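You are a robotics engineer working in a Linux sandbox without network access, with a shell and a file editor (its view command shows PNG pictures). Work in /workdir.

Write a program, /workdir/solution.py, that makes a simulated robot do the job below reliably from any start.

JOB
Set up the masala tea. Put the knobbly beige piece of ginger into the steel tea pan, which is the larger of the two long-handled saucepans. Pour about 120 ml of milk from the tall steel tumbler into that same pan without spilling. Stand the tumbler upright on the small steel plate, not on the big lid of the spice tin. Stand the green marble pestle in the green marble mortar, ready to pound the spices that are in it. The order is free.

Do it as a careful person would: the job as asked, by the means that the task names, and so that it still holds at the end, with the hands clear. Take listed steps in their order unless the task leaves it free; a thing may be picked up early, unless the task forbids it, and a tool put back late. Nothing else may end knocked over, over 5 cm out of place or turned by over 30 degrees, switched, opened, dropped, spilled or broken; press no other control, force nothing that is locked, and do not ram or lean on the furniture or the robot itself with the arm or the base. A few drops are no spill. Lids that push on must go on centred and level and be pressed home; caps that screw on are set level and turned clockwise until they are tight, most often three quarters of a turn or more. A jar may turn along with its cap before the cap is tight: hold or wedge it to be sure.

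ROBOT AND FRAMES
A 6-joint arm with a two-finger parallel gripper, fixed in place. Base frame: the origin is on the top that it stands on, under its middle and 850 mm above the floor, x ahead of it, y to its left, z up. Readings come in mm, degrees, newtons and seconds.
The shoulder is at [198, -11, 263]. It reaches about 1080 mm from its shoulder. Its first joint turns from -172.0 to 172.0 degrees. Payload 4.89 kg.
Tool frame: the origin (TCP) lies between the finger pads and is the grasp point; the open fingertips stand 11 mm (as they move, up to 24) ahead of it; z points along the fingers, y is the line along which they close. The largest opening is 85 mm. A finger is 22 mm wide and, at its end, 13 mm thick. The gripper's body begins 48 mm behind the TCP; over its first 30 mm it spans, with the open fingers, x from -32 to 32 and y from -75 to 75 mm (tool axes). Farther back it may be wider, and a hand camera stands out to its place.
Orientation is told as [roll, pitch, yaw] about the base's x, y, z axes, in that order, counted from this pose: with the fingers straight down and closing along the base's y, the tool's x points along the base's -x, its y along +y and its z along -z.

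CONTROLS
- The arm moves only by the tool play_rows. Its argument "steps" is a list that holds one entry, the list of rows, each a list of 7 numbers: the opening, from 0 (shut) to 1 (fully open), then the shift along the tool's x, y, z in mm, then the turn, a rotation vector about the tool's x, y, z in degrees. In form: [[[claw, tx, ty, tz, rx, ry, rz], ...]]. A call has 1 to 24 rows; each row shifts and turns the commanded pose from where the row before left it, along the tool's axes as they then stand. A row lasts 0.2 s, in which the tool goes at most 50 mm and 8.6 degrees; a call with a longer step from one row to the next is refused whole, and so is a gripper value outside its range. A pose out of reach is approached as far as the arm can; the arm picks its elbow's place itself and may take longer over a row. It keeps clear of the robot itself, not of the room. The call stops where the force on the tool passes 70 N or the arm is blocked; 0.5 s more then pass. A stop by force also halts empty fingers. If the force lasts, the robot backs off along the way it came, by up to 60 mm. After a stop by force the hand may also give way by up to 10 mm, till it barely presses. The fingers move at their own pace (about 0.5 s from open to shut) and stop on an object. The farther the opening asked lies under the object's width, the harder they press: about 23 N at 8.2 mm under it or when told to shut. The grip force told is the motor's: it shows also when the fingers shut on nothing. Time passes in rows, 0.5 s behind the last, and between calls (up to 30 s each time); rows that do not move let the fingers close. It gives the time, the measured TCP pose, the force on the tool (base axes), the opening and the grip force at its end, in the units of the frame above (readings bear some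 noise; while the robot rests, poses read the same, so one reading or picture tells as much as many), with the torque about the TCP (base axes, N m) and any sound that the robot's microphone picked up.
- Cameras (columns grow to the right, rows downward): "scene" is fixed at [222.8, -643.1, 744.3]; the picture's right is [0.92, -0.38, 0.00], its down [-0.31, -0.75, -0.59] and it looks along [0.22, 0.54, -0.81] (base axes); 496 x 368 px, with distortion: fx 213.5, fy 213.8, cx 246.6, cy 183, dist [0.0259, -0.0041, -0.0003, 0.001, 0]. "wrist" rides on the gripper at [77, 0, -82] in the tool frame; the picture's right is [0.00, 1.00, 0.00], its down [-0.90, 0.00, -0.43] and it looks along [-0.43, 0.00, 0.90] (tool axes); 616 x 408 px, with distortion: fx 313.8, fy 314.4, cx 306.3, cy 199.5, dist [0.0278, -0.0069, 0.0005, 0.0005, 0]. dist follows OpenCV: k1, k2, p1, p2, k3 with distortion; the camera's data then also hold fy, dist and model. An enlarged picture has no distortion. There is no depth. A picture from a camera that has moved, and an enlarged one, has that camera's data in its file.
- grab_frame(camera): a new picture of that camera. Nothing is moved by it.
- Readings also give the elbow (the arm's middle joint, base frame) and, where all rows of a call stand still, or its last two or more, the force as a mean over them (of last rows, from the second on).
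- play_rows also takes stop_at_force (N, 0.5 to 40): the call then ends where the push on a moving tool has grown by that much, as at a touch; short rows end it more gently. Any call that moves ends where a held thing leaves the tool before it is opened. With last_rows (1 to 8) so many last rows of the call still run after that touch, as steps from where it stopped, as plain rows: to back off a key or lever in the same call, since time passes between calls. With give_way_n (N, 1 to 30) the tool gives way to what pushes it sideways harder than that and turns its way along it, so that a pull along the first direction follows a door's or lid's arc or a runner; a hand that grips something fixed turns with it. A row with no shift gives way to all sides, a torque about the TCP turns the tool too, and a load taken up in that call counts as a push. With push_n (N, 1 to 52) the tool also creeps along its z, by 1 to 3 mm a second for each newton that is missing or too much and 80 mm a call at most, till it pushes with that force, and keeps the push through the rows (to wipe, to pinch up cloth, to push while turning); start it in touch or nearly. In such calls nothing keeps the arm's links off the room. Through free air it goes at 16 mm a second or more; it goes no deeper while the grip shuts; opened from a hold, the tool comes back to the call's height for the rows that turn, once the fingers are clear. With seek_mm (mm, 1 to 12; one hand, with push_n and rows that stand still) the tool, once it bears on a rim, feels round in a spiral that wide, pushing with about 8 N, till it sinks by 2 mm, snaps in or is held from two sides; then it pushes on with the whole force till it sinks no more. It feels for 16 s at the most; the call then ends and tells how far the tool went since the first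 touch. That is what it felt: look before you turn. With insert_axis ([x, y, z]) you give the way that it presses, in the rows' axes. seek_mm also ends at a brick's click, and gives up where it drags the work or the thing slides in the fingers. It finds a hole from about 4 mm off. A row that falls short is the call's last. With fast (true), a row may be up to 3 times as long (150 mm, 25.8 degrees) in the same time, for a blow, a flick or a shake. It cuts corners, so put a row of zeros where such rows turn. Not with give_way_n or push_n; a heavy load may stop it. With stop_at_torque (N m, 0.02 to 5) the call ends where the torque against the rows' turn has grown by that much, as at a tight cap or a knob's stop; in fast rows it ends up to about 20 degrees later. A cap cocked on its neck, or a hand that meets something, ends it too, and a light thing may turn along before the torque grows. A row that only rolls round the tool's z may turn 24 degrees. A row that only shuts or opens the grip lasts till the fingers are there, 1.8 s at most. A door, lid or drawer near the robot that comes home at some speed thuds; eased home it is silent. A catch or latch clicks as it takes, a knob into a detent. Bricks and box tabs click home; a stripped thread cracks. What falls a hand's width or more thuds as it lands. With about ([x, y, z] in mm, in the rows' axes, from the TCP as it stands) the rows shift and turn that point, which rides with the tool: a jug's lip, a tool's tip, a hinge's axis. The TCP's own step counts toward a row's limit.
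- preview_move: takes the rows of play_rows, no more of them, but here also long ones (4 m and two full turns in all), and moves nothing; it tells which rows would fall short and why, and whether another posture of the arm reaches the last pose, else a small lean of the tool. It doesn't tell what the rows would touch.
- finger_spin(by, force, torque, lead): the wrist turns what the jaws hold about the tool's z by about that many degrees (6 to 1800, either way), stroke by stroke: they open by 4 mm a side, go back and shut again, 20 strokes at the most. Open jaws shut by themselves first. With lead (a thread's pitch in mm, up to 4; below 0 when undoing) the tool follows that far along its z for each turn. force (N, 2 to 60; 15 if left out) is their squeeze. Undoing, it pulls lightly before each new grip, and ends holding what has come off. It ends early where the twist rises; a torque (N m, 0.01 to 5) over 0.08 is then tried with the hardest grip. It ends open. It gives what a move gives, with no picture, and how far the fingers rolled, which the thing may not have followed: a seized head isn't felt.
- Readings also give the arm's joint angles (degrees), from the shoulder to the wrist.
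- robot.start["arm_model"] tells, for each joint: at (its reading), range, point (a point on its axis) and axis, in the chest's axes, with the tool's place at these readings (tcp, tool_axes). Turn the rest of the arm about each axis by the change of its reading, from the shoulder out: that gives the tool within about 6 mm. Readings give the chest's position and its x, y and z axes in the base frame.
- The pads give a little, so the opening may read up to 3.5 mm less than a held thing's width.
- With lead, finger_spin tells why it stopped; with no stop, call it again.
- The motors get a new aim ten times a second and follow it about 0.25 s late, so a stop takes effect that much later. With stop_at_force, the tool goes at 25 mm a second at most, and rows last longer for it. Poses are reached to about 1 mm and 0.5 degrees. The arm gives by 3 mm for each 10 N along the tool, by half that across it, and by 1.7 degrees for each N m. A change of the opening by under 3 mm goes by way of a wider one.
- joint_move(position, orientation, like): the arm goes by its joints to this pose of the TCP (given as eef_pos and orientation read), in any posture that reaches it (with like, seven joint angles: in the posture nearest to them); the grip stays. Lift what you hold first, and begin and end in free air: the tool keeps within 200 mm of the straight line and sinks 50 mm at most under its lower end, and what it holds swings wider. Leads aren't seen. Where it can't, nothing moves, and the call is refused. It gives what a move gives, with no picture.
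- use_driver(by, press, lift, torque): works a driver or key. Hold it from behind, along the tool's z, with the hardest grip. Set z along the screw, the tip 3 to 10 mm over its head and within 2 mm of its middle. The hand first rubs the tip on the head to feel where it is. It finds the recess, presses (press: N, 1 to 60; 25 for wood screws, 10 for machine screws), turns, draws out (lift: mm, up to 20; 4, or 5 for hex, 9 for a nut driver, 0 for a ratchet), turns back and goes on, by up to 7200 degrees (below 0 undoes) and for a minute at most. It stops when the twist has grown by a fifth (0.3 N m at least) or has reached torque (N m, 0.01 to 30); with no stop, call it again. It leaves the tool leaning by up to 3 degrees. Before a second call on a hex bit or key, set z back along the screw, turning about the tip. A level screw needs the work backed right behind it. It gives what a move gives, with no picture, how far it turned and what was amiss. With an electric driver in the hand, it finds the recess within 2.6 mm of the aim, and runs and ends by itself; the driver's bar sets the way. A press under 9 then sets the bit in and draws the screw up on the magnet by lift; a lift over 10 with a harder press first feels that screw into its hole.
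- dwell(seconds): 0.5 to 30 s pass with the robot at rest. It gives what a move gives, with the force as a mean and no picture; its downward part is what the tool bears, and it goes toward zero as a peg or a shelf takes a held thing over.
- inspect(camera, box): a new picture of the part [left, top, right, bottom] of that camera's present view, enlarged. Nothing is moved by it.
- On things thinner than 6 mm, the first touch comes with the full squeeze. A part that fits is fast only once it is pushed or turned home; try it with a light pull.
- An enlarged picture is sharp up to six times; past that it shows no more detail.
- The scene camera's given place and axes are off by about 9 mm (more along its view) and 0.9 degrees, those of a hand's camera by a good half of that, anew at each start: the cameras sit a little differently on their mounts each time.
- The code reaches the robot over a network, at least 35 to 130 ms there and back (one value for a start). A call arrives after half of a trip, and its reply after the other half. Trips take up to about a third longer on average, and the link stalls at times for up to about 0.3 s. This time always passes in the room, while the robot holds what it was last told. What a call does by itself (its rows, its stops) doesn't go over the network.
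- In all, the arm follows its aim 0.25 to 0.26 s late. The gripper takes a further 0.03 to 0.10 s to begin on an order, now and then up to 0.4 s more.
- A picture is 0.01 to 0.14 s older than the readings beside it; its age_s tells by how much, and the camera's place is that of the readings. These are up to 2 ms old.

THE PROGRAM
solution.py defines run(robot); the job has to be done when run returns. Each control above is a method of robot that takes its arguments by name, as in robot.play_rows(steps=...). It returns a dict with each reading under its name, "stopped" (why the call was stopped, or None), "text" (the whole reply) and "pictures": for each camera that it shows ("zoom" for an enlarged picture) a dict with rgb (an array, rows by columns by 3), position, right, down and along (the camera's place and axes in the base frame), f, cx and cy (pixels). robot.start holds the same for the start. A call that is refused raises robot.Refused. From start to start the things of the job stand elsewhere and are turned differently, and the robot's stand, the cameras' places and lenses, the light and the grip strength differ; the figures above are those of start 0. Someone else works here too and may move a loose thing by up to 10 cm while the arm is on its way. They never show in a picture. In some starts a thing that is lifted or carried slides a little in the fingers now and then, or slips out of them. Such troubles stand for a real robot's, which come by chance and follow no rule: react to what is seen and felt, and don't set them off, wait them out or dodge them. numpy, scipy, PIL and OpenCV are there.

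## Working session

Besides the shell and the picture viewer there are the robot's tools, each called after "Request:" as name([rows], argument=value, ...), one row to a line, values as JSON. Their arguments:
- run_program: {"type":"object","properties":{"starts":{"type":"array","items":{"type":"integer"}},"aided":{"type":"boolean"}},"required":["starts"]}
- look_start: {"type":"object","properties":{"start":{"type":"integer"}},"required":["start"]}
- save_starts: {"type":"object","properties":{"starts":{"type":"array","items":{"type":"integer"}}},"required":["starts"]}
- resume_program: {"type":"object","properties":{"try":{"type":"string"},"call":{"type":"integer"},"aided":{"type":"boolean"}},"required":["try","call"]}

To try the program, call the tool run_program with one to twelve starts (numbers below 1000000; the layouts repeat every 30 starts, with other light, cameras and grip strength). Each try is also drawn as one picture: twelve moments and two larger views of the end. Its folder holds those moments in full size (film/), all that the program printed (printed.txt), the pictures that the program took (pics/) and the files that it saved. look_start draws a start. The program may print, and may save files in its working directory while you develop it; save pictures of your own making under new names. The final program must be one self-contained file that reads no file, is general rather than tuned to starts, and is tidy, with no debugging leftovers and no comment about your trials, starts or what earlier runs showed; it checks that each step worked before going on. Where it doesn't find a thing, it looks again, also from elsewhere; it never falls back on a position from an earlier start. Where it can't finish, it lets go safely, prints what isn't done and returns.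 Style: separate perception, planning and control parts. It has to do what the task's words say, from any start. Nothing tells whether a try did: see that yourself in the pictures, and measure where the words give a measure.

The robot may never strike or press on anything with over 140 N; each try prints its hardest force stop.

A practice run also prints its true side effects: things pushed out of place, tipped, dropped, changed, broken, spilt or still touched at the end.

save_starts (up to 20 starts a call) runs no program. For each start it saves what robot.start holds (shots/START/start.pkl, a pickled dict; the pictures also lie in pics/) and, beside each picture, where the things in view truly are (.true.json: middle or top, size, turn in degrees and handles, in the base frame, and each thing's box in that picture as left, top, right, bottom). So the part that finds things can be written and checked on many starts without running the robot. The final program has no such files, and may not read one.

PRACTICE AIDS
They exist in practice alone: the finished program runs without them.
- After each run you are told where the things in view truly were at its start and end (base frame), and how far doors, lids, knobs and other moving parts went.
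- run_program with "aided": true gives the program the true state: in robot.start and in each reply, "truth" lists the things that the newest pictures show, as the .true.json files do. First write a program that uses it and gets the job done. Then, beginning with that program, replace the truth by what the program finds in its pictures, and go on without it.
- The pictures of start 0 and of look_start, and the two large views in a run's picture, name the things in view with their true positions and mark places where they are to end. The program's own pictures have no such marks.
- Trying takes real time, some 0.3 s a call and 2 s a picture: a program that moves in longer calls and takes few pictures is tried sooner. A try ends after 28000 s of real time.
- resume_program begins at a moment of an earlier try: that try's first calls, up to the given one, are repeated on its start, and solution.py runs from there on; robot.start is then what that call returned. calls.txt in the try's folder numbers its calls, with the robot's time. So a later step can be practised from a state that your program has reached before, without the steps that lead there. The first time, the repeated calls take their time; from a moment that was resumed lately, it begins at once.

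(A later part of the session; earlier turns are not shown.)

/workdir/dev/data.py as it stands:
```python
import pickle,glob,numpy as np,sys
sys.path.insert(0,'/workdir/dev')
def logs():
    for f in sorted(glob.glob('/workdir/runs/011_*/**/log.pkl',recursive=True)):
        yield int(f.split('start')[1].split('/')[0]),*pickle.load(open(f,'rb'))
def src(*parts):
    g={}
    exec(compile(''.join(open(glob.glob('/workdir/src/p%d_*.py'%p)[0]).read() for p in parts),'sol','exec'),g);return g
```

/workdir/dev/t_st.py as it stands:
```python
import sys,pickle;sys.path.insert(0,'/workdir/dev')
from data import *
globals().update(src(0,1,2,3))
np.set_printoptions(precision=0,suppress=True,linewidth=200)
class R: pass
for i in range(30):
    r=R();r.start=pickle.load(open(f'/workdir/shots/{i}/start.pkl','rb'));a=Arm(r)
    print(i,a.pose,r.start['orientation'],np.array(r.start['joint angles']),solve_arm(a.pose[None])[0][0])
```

View /workdir/runs/031_start190/film.png

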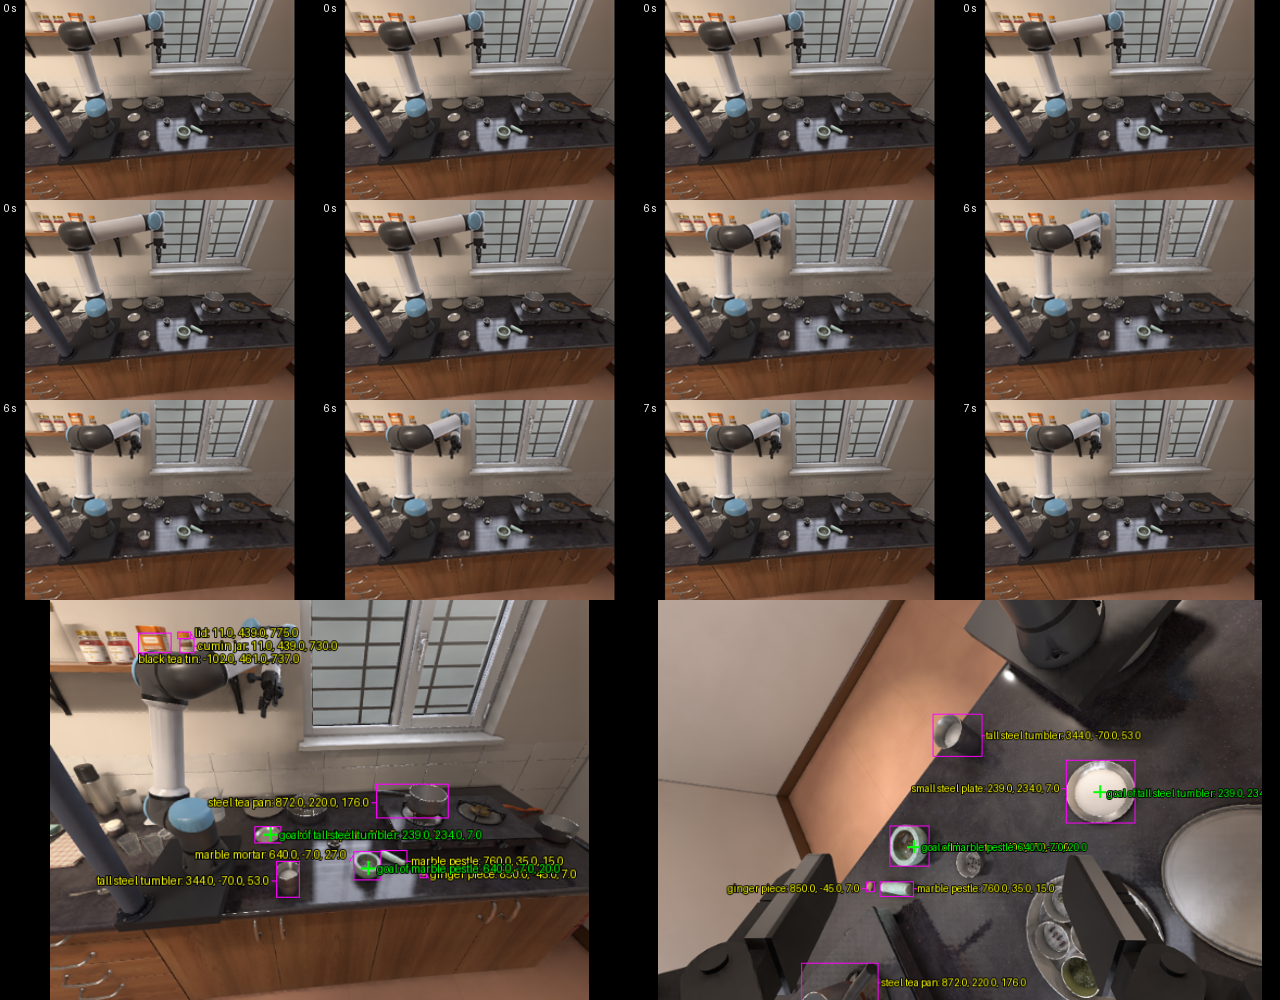

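```bash
cd /workdir; export OMP_NUM_THREADS=1; head -42 runs/031_start201/dbg.txt | cut -c1-330; ls runs/031_start190/pics; grep -c . runs/031_start190/calls.txt; grep -l "left the tool" runs/*/dbg.txt
```

```text
[26] survey dir-44.8 -146 h136 mortar [ 346.  -423.1]; pan [ 793.7 -479.5]; tin [553.6  17.3]; tumbler [ 269.9 -287.8]; plate [ 352.8 -146.3]; cup [ 447.  -238.7]; pestle [ 527.6 -477.8] -88; ginger [ 604.2 -385.7]
[31] confirm pan True [ 792.9 -479.5  209. ] az0 el90 pic6
[34] miss [4.7 0.2] [ 569.3 -376.   141.8   -9.3   25.4]
[36] confirm ginger True [ 604.2 -385.1    7. ] az77 el0 pic7
[40] miss [3.9 0.2] [ 567.9 -370.6  202.3   83.1    1.7]
[42] miss [2.6 0.2] [ 583.8 -376.5   96.   152.3  -15.9]
[44] confirm ginger True [ 601.9 -384.7    7. ] az77 el0 pic8
[52] take ginger [ 598.8 -383.    27.   152.2  -16. ] w25.5 hold foot[ 1.4 -0.2 20. ] up73.4
[54] STOP t: 95.0
eef_pos: [641.7, -402.6, 268.1]
orientation: [0.0, -5.4, -75.2]
wrist_force: [0.4, 0.6, -0.5]
ft_torque: [0.03, 0.0, 0.0]
width: 0.1
gripper_force: 25.0
joint angles: [-44.6, 29.4, 0.0, 80.4, 114.4, 92.7, 30.4]
elbow: [213.8, -140.3, 632.2]
joints allow a turn about the tool's z of: [140.0, 
[54] SOUND xes: [[1.0, 0.0, 0.0], [0.0, 1.0, 0.0], [0.0, 0.0, 1.0]]
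heard: thud
stopped in row 17: the held thing left the tool; the commanded pose is now the measured one
[55] SOUND , 92.8, 30.4]
elbow: [212.9, -142.6, 631.2]
chest position: [-0.1, 0.0, 262.8]
chest axes: [[1.0, 0.0, 0.0], [0.0, 1.0, 0.0], [0.0, 0.0, 1.0]]
heard: thud, thud
[55] TROUBLE in check_grip the ginger is not in the hand [ 641.8 -402.3  268.6  104.9   -5.4] 0.1 stopped in row 17: the held thing left the tool; the commanded pose is now the measured one
[75] survey dir-44.8 -146 h136 mortar [ 346.  -422.6]; pan [ 793.5 -479.2]; tin [552.5  16.8]; tumbler [ 269.7 -287.7]; plate [ 352.5 -146.7]; cup [ 446.3 -238.7]; pestle [ 527.6 -477.6] -88
[79] confirm pan True [ 792.9 -479.6  209. ] az0 el90 pic13
[87] ginger_in_pan False
[91] confirm pan True [ 793.  -479.5  209. ] az0 el90 pic16
[91] TROUBLE in locate the ginger is not seen [ 764.  -497.9  341.7   31.    25.4] 85.3 stopped in row 17: the held thing left the tool; the commanded pose is now the measured one
[112] survey dir-44.8 -146 h135 mortar [ 345.7 -422.9]; pan [ 792.6 -479.5]; tin [552.6  16.4]; tumbler [ 269.8 -287.6]; plate [ 352.6 -146.7]; cup [ 446.4 -238.9]; pestle [ 527.7 -477.7] -88
[116] confirm pan True [ 792.8 -479.8  209. ] az0 el90 pic21
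[124] miss [3.3 0.4] [ 665.4 -460.   277.4   -9.4   55.7]
[126] ginger_in_pan False
[130] confirm pan True [ 792.7 -479.6  209. ] az0 el90 pic24
[130] TROUBLE in locate the ginger is not seen [ 759.8 -475.2  342.3   -9.6   25.5] 85.3 stopped in row 17: the held thing left the tool; the commanded pose is now the measured one
[135] miss [3.1 0.4] [ 672.8 -356.3  433.5   82.9   25.9]
[141] miss [2.7 0.5] [ 385.4 -496.8  451.8   85.3   25.9]
[152] miss [2.8 0.4] [ 540.5 -607.5  426.1   10.4   47.8]
[154] survey dir-44.8 -146 h135 mortar [ 346.4 -422.5]; pan [ 793.5 -479.3]; tin [552.8  16.3]; tumbler [ 270.1 -287.9]; plate [ 353.1 -147.1]; cup [ 446.5 -238.8]; pestle [ 527.7 -477.1] -89
000_scene.json
000_scene.png
000_wrist.json
000_wrist.png
001_scene.json
001_scene.png
5
runs/013_start61/dbg.txt
runs/013_start65/dbg.txt
runs/024_start157/dbg.txt
runs/031_start201/dbg.txt
```

Request:
save_starts(starts=[190,191,196,208,300,301,302,303,304,305,306,307,308,309,310,311,312,313,314,315])

```text
shots/190: start.pkl, pics/000_scene.true.json, pics/000_wrist.true.json
shots/191: start.pkl, pics/000_scene.true.json, pics/000_wrist.true.json
shots/196: start.pkl, pics/000_scene.true.json, pics/000_wrist.true.json
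shots/208: start.pkl, pics/000_scene.true.json, pics/000_wrist.true.json
shots/300: start.pkl, pics/000_scene.true.json, pics/000_wrist.true.json
shots/301: start.pkl, pics/000_scene.true.json, pics/000_wrist.true.json
shots/302: start.pkl, pics/000_scene.true.json, pics/000_wrist.true.json
shots/303: start.pkl, pics/000_scene.true.json, pics/000_wrist.true.json
shots/304: start.pkl, pics/000_scene.true.json, pics/000_wrist.true.json
shots/305: start.pkl, pics/000_scene.true.json, pics/000_wrist.true.json
shots/306: start.pkl, pics/000_scene.true.json, pics/000_wrist.true.json
shots/307: start.pkl, pics/000_scene.true.json, pics/000_wrist.true.json
shots/308: start.pkl, pics/000_scene.true.json, pics/000_wrist.true.json
shots/309: start.pkl, pics/000_scene.true.json, pics/000_wrist.true.json
shots/310: start.pkl, pics/000_scene.true.json, pics/000_wrist.true.json
shots/311: start.pkl, pics/000_scene.true.json, pics/000_wrist.true.json
shots/312: start.pkl, pics/000_scene.true.json, pics/000_wrist.true.json
shots/313: start.pkl, pics/000_scene.true.json, pics/000_wrist.true.json
shots/314: start.pkl, pics/000_scene.true.json, pics/000_wrist.true.json
shots/315: start.pkl, pics/000_scene.true.json, pics/000_wrist.true.json
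```

View /workdir/runs/031_start201/film.png

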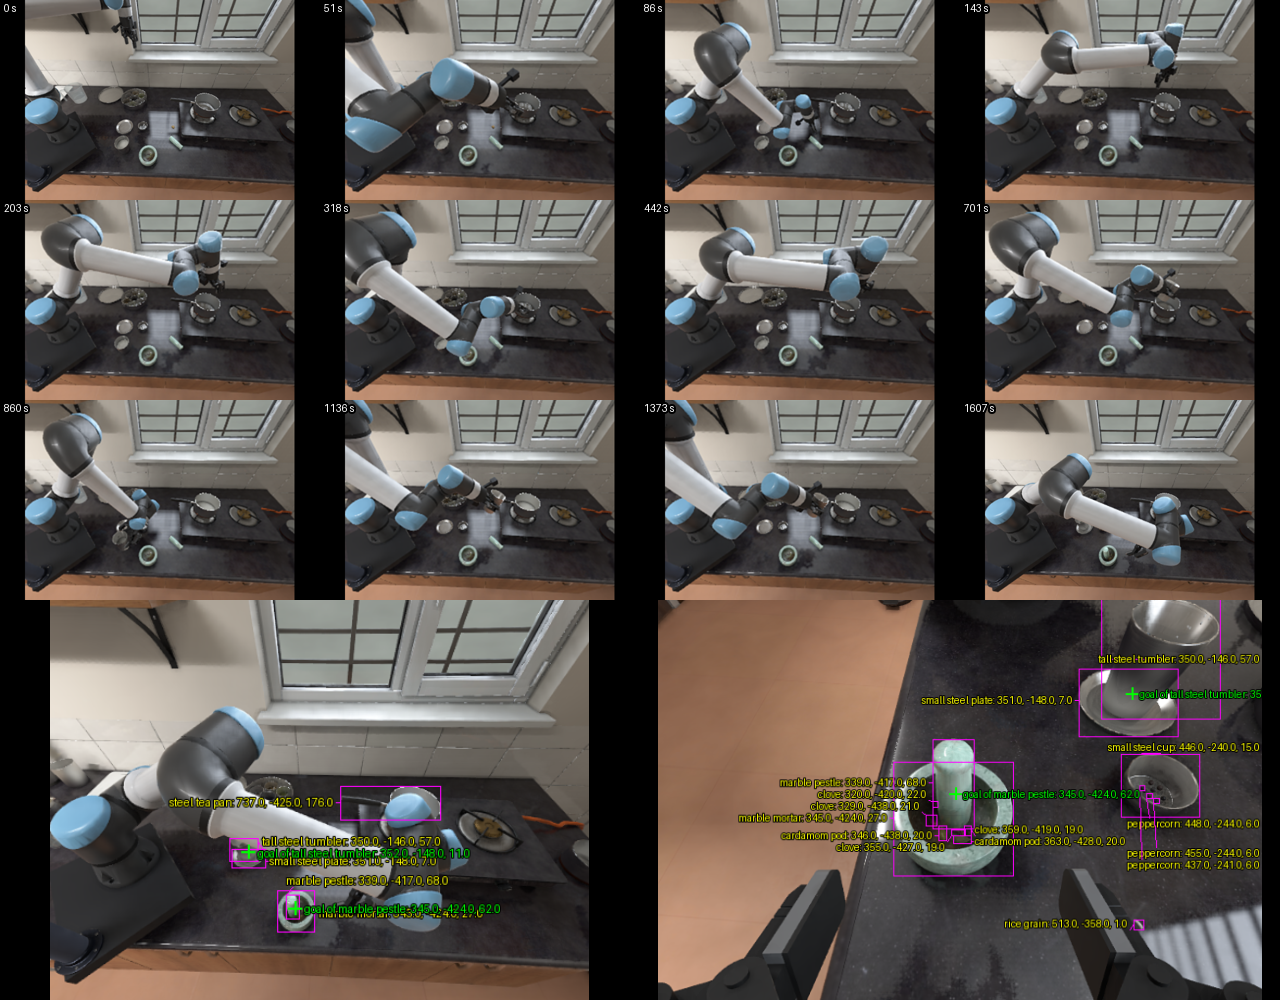

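```bash
cd /workdir; export OMP_NUM_THREADS=1; for d in runs/*; do [ -f $d/dbg.txt ] && awk -v d=$d '/confirm ginger True/{a=$(NF-2)} /take ginger/{print d,a,$0} /TROUBLE.*ginger is not in the hand/{print "     LOST",$0}' $d/dbg.txt | cut -c6-130; done; sed -i 's/^for i in range(30):/for i in [190,191,196,208,*range(300,316)]:/; s/^    print(i,a.pose.*/    m=find_marble(View(r.start["pictures"]["scene"]));print(i,a.pose,np.array(r.start["joint angles"]),np.array(r.start["pictures"]["scene"]["position"]),m)/' dev/t_st.py; python3 dev/t_st.py
```

```text
013_start61 az125 [41] take ginger [ 611.2 -770.9   28.   122.7  -24. ] w19.5 hold foot[ 3.  -0.8 21.7] up65.9
LOST [44] TROUBLE in check_grip the ginger is not in the hand [ 577.3 -644.8  140.6   98.9  -18.2] 0.0 stopped in row 7: the 
013_start61 az179 [78] take ginger [ 623.5 -762.3   28.   162.1  -24. ] w26.4 hold foot[ 3.9  0.1 21.4] up66.2
013_start62 az123 [36] take ginger [ 491.7 -608.4   25.6  119.5    0. ] w20.3 hold foot[ 0.2  0.3 18.9] up90.0
013_start63 az-171 [38] take ginger [ 634.8 -693.    27.4 -173.8  -12. ] w19.9 hold foot[ 1.1  0.2 20.8] up77.8
013_start64 az98 [37] take ginger [598.8 -46.5  25.6 103.    0. ] w20.7 hold foot[ 0.4 -0.1 18.4] up90.2
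LOST [39] TROUBLE in check_grip the ginger is not in the hand [ 670.6 -761.5   42.9  141.9  -24.7] 0.2 stopped in row 4: the 
LOST [70] TROUBLE in check_grip the ginger is not in the hand [ 681.5 -765.3   32.4  145.1  -24.4] 0.0 stopped in row 4: the 
LOST [107] TROUBLE in check_grip the ginger is not in the hand [ 687.2 -765.6   27.6  135.3  -36. ] 0.0 stopped in row 2: the
LOST [141] TROUBLE in check_grip the ginger is not in the hand [ 699.5 -775.1   27.7  153.   -36.3] 0.3 stopped in row 2: the
013_start66 az-155 [37] take ginger [ 662.4   59.4   25.6 -158.9    0. ] w20.6 hold foot[ 0.5 -0.5 18. ] up90.0
013_start67 az80 [38] take ginger [ 462.9 -645.1   25.6  255.4    0. ] w20.4 hold foot[-0.7 -0.2 18.2] up-90.0
013_start68 az106 [45] take ginger [ 475.3 -649.7   25.6  104.2    0. ] w20.3 hold foot[-0.2  0.3 18. ] up89.8
013_start69 az170 [42] take ginger [ 471.4 -398.5   27.4  172.1   12. ] w14.4 hold foot[-0.3 -1.  20.7] up102.0
013_start70 az-159 [36] take ginger [ 849.1  -45.1   25.6 -154.6    0. ] w20.6 hold foot[ 0.3 -0.1 19.2] up89.9
013_start71 az104 [37] take ginger [ 358.9 -491.8   25.6  193.8    0. ] w26.7 hold foot[-0.2  0.1 18.5] up81.0
LOST [36] TROUBLE in check_grip the ginger is not in the hand [1045.   -40.4   27.5  207.6  -35.9] 0.0 None
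013_start72 az171 [68] take ginger [1060.2  -35.    27.4  379.8   36. ] w12.6 hold foot[-5.7 -0.2 21.7] up-54.0
016_start92 az120 [47] take ginger [ 491.7 -608.8   24.9  120.     0. ] w20.5 hold foot[-0.3 -0.5 17.7] up90.1
016_start93 az-173 [49] take ginger [ 634.9 -692.6   26.2 -173.3   -8. ] w15.7 hold foot[ 1.2 -0.3 18.9] up82.3
016_start94 az103 [46] take ginger [598.4 -47.4  24.9 103.    0. ] w20.8 hold foot[ 0.5  0.1 17.7] up89.9
016_start95 az53 [65] take ginger [ 604.4 -714.9   24.9  232.7    0. ] w19.9 hold foot[ 0.5 -0.  18.3] up-90.1
018_start120 az-160 [47] take ginger [ 543.8 -736.2   24.9 -160.5    0. ] w20.5 hold foot[ 0.2 -0.3 17.8] up90.1
018_start121 az-174 [84] take ginger [ 552.3 -702.8   24.9 -174.4    0. ] w20.4 hold foot[ 0.7  0.3 17.2] up90.0
018_start122 az120 [85] take ginger [ 491.3 -608.    24.9  119.7    0. ] w20.5 hold foot[ 1.1  0.2 17.5] up90.0
018_start123 az-176 [47] take ginger [ 635.2 -691.9   26.2 -175.7   -8. ] w20.3 hold foot[ 1.  -0.7 17.9] up82.2
018_start141 az78 [53] take ginger [ 600.2 -384.7   27.   152.5  -16. ] w25.8 hold foot[ 2.9 -0.1 20.4] up73.3
018_start148 az108 [46] take ginger [ 495.5 -642.9   24.9  108.5    0. ] w20.1 hold foot[-0.  -0.6 17.6] up90.2
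024_start151 az-152 [70] take ginger [ 541.7 -705.4   24.9 -151.5    0. ] w19.8 hold foot[ 0.7 -0.1 17.4] up90.1
024_start152 az120 [48] take ginger [ 491.7 -608.5   24.9  119.5    0. ] w20.3 hold foot[ 0.  -0.  17.8] up90.0
024_start154 az103 [46] take ginger [598.8 -46.4  24.9 102.7   0. ] w20.6 hold foot[-0.4 -0.5 17.9] up90.3
024_start155 az48 [65] take ginger [ 606.5 -716.2   24.9  227.6    0. ] w20.3 hold foot[-0.  -0.4 18.4] up-89.9
024_start157 az75 [50] take ginger [ 463.  -644.9   24.9  255.2    0. ] w20.6 hold foot[-0.7 -0.1 18.2] up-90.0
030_start180 az-161 [48] take ginger [ 544.1 -736.8   24.9 -161.3    0. ] w20.2 hold foot[-0.5 -0.2 17.6] up90.0
030_start181 az-164 [72] take ginger [ 544.2 -703.8   24.9 -164.2    0. ] w20.5 hold foot[-0.6  0.1 18.1] up90.2
030_start182 az120 [49] take ginger [ 491.  -609.9   24.9  119.7    0. ] w20.0 hold foot[-0.5 -0.3 16.8] up90.2
030_start187 az76 [47] take ginger [ 463.3 -643.6   24.9  255.8    0. ] w20.5 hold foot[-0.5  0.6 17.3] up-89.8
030_start189 az172 [48] take ginger [ 468.4 -397.4   24.9  171.7    0. ] w20.3 hold foot[-0.4  0.  18.4] up89.9
030_start192 az119 [70] take ginger [961.9 -59.1  24.9 299.5   0. ] w20.4 hold foot[ 0.2 -0.4 18.4] up-89.9
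031_start183 az-176 [46] take ginger [ 636.  -693.1   26.2 -176.4   -8. ] w20.6 hold foot[ 0.9 -0.1 19.2] up81.8
031_start184 az104 [52] take ginger [598.2 -46.7  24.9 103.5   0. ] w20.6 hold foot[-0.8 -0.4 17.4] up89.9
031_start185 az55 [63] take ginger [ 601.9 -714.6   24.9  235.3    0. ] w20.4 hold foot[-0.3  0.3 18. ] up-90.0
031_start186 az-159 [47] take ginger [ 663.    60.8   24.9 -159.     0. ] w20.3 hold foot[ 0.3 -0.1 17.5] up90.1
031_start188 az106 [48] take ginger [ 475.2 -649.2   24.9  106.1    0. ] w20.1 hold foot[ 0.2  0.5 17.7] up90.2
031_start193 az-149 [47] take ginger [ 610.  -768.5   27.   121.   -16. ] w26.7 hold foot[ 1.5  0.1 19.7] up-167.2
031_start194 az132 [46] take ginger [ 545.2 -724.3   24.9  311.6    0. ] w19.6 hold foot[ 0.6  0.3 17.5] up-90.3
031_start201 az77 [52] take ginger [ 598.8 -383.    27.   152.2  -16. ] w25.5 hold foot[ 1.4 -0.2 20. ] up73.4
LOST [55] TROUBLE in check_grip the ginger is not in the hand [ 641.8 -402.3  268.6  104.9   -5.4] 0.1 stopped in row 17: the
190 [474. 299. 506. 180.   0.] [21.  1.  0. 80. 81. 90. 21.] [ 401. -639.  748.] [181. 423.  35.]
191 [  84. -466.  530.  180.    0.] [-104.   -5.    0.   82.   77.   90. -104.] [  57. -645.  745.] [ 462. -448.   35.]
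196 [  80. -489.  464.  180.    0.] [-104.   -3.    0.   90.   87.   90. -104.] [ 219. -643.  744.] [ 522. -497.   35.]
208 [  58. -470.  540.  180.    0.] [-107.   -4.    0.   80.   76.   90. -107.] [  56. -642.  747.] [ 402. -533.   35.]
300 [ 168. -444.  539.  180.    0.] [-93.  -6.   0.  82.  76.  90. -94.] [  59. -647.  746.] [ 393. -481.   35.]
301 [ 318. -451.  476.  180.    0.] [-75.   2.   0.  84.  86.  90. -75.] [  58. -642.  588.] [ 73. 917.  35.]
302 [ 562. -154.  438.  180.    0.] [-32.   2.   0.  89.  91.  90. -32.] [ 228. -643.  587.] [ 438. -373.   35.]
303 [ 258. -454.  482.  180.    0.] [-82.  -2.   0.  86.  85.  90. -82.] [  59. -643.  589.] [ 494. -499.   35.]
304 [512. 329. 458. 180.   0.] [22.  7.  0. 81. 88. 90. 22.] [ 221. -639.  748.] [899. 272.  35.]
305 [504.  24. 474. 180.   0.] [-14.  -9.   0.  94.  85.  90. -14.] [ 226. -644.  745.] [ 532. -457.   35.]
306 [ 417. -149.  504.  180.    0.] [-43. -17.   0.  96.  79.  90. -43.] [ 405. -490.  588.] [686. -84.  35.]
307 [530. -47. 505. 180.   0.] [-22.  -5.   0.  86.  81.  90. -22.] [  58. -492.  588.] [ 498. -502.   35.]
308 [ 317. -462.  485.  180.    0.] [-76.   3.   0.  81.  84.  90. -76.] [ 229. -644.  588.] [ 490. -498.   35.]
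309 [ 442. -226.  520.  180.    0.] [-48.  -8.   0.  87.  78.  90. -48.] [ 227. -495.  745.] [ 368. -434.   35.]
310 [409. 240. 516. 180.   0.] [ 16. -11.   0.  90.  78.  90.  16.] [ 224. -639.  588.] [664.  25.  35.]
311 [ 484. -153.  494.  180.    0.] [-37.  -8.   0.  90.  82.  90. -37.] [ 226. -494.  745.] [ 439. -460.   35.]
312 [506. 242. 502. 180.   0.] [13.  0.  0. 82. 82. 90. 13.] [ 405. -641.  747.] [677. -12.  35.]
313 [ 254. -523.  467.  180.    0.] [-84.   7.   0.  80.  86.  90. -84.] [ 400. -645.  743.] [ 388. -535.   35.]
314 [ 359. -310.  527.  180.    0.] [-64. -10.   0.  87.  77.  90. -64.] [  60. -496.  588.] [ 421. -571.   35.]
315 [ 253. -500.  491.  180.    0.] [-83.   4.   0.  79.  83.  90. -83.] [ 399. -647.  742.] [ 497. -612.   35.]
```

```bash
cd /workdir && ls && wc -l src/* && cat src/p0_head.py
```

```text
dev
pics
runs
shots
solution.py
src
src_v13
src_v17
start0
tab.py
  140 src/p0_head.py
  621 src/p1_see.py
  480 src/p2_plan.py
  119 src/p3_control.py
  491 src/p4_job.py
 1851 total
"""Set up the masala tea: ginger and milk into the pan, tumbler on the plate, pestle in the mortar.

Units are mm, degrees and newtons, in the robot's base frame (the worktop is z = 0).
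A hand pose is [x, y, z, yaw, pitch], always with the fingers closing along a level line:
yaw is the compass direction of the hand camera's side, and pitch swings the fingers from
straight down toward that side (so the camera is on top when the pitch is positive).

Parts: geometry, perception, planning, control, and the job's steps.
"""
from collections import namedtuple
from contextlib import suppress
from itertools import product

import cv2
import numpy as np
from scipy import ndimage, optimize, signal
from scipy.spatial.transform import Rotation

# ======================================================================================
# Geometry: the shapes of the things, and frames
# ======================================================================================

Rim = namedtuple("Rim", "radius height")
RIMS = {                                    # in the order in which they are searched for
    "mortar": Rim(38.2, 54.0),              # its inner edge
    "pan": Rim(75.5, 209.0),                # the large saucepan, standing on its burner
    "tin": Rim(105.0, 57.5),
    "tumbler": Rim(39.7, 104.5),
    "plate": Rim(58.6, 12.5),
    "cup": Rim(31.5, 30.5),
}
WORKTOP_DEPTH = 745.0
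PAN_FLOOR = 127.0
PLATE_FLOOR = 4.0
MORTAR_RADIUS, MORTAR_TOP_RADIUS, MORTAR_FLOOR = 52.0, 45.0, 17.0
STOVE_HALF, STOVE_TOP = (299.0, 165.0), 85.0
STOVE_MIDDLE = (144.0, -11.0)               # from the pan's burner: along the worktop, and inward
STOVE_KNOBS = ((-17.0, -175.0), (253.0, -183.0))
TUMBLER_FOOT, TUMBLER_WEIGHT = 30.0, 0.84
TUMBLER_INSIDE = (29.2, 37.8, 103.0)        # radius at the bottom, radius at the lip, depth
GINGER_HEIGHT = 14.0
PESTLE_HALF, PESTLE_RADIUS = 50.5, 15.4
PESTLE_PROFILE = np.array([                 # (distance from the middle toward the knob, radius)
    (-50.5, 11.0), (-48.5, 14.7), (-40.0, 15.2), (-18.0, 15.4), (10.0, 14.8), (34.0, 12.8),
    (38.0, 13.2), (41.0, 15.0), (45.0, 15.0), (48.5, 11.5), (50.5, 5.0)])
PESTLE_LEANING = (51.0, 15.8, 56.0)         # against the mortar's rim: its tilt, its middle's offset and height

MILK_ML = 120.0
MILK_N_PER_ML = 1.03e-3 * 9.81

UP = np.array([0.0, 0.0, 1.0])
FINGERS_DOWN = np.diag([-1.0, 1.0, -1.0])
CAMERA_IN_HAND = np.array([77.0, 0.0, -82.0])
CAMERA_TILT = 25.5
MAX_OPENING = 85.0


def sind(deg):
    return np.sin(np.radians(deg))


def cosd(deg):
    return np.cos(np.radians(deg))


def wrap(deg):
    return (deg + 180.0) % 360.0 - 180.0


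def unit(v):
    return v / np.linalg.norm(v, axis=-1, keepdims=True)


def heading(deg):
    """The level unit vector(s) with this compass direction."""
    return np.stack([cosd(deg), sind(deg), np.zeros_like(deg, dtype=float)], -1)


def bearing(v):
    """The compass direction of a vector."""
    return np.degrees(np.arctan2(v[..., 1], v[..., 0]))


def at_height(point, z):
    return np.array([point[0], point[1], z], float)


def apart(a, b):
    """The level distance between two points."""
    return float(np.hypot(a[0] - b[0], a[1] - b[1]))


def angle_between(a, b):
    return float(np.degrees(np.arccos(np.clip(a @ b, -1, 1))))


def turn(rotvec):
    return Rotation.from_rotvec(rotvec, degrees=True).as_matrix()


def make_pose(point, yaw, pitch):
    return np.array([*point, yaw, pitch], float)


def pose_axes(pose):
    """The tool's x, y and z axes, as columns, of one pose or of many."""
    side, pitch = heading(pose[..., 3]), pose[..., 4, None]
    x = side * cosd(pitch) + UP * sind(pitch)
    z = side * sind(pitch) - UP * cosd(pitch)
    return np.stack([x, np.cross(z, x), z], -1)


def shifted(pose, shift):
    return pose + [*shift, 0.0, 0.0]


def backed_off(pose, distance):
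    """The pose drawn back along its fingers."""
    return shifted(pose, -distance * pose_axes(pose)[:, 2])


def pose_with(point_in_hand, target, yaw, pitch):
    """The pose that brings a point which rides with the hand to the target."""
    pose = make_pose(target, yaw, pitch)
    return shifted(pose, -pose_axes(pose) @ point_in_hand)


def circle(centre, axis, radius, count):
    """Points round a circle, and their outward directions."""
    a = unit(np.cross(axis, [1.0, 0.0, 0.0] if abs(axis[0]) < 0.8 else UP))
    angles = np.linspace(0, 360, count, endpoint=False)[:, None]
    outward = a * cosd(angles) + np.cross(axis, a) * sind(angles)
    return centre + radius * outward, outward


def fingertip(opening):
    """How far the fingertips stand ahead of the tool's origin at this opening."""
    return np.sqrt(57.15 ** 2 - (opening / 2 - 5.2) ** 2) - 32.3
```

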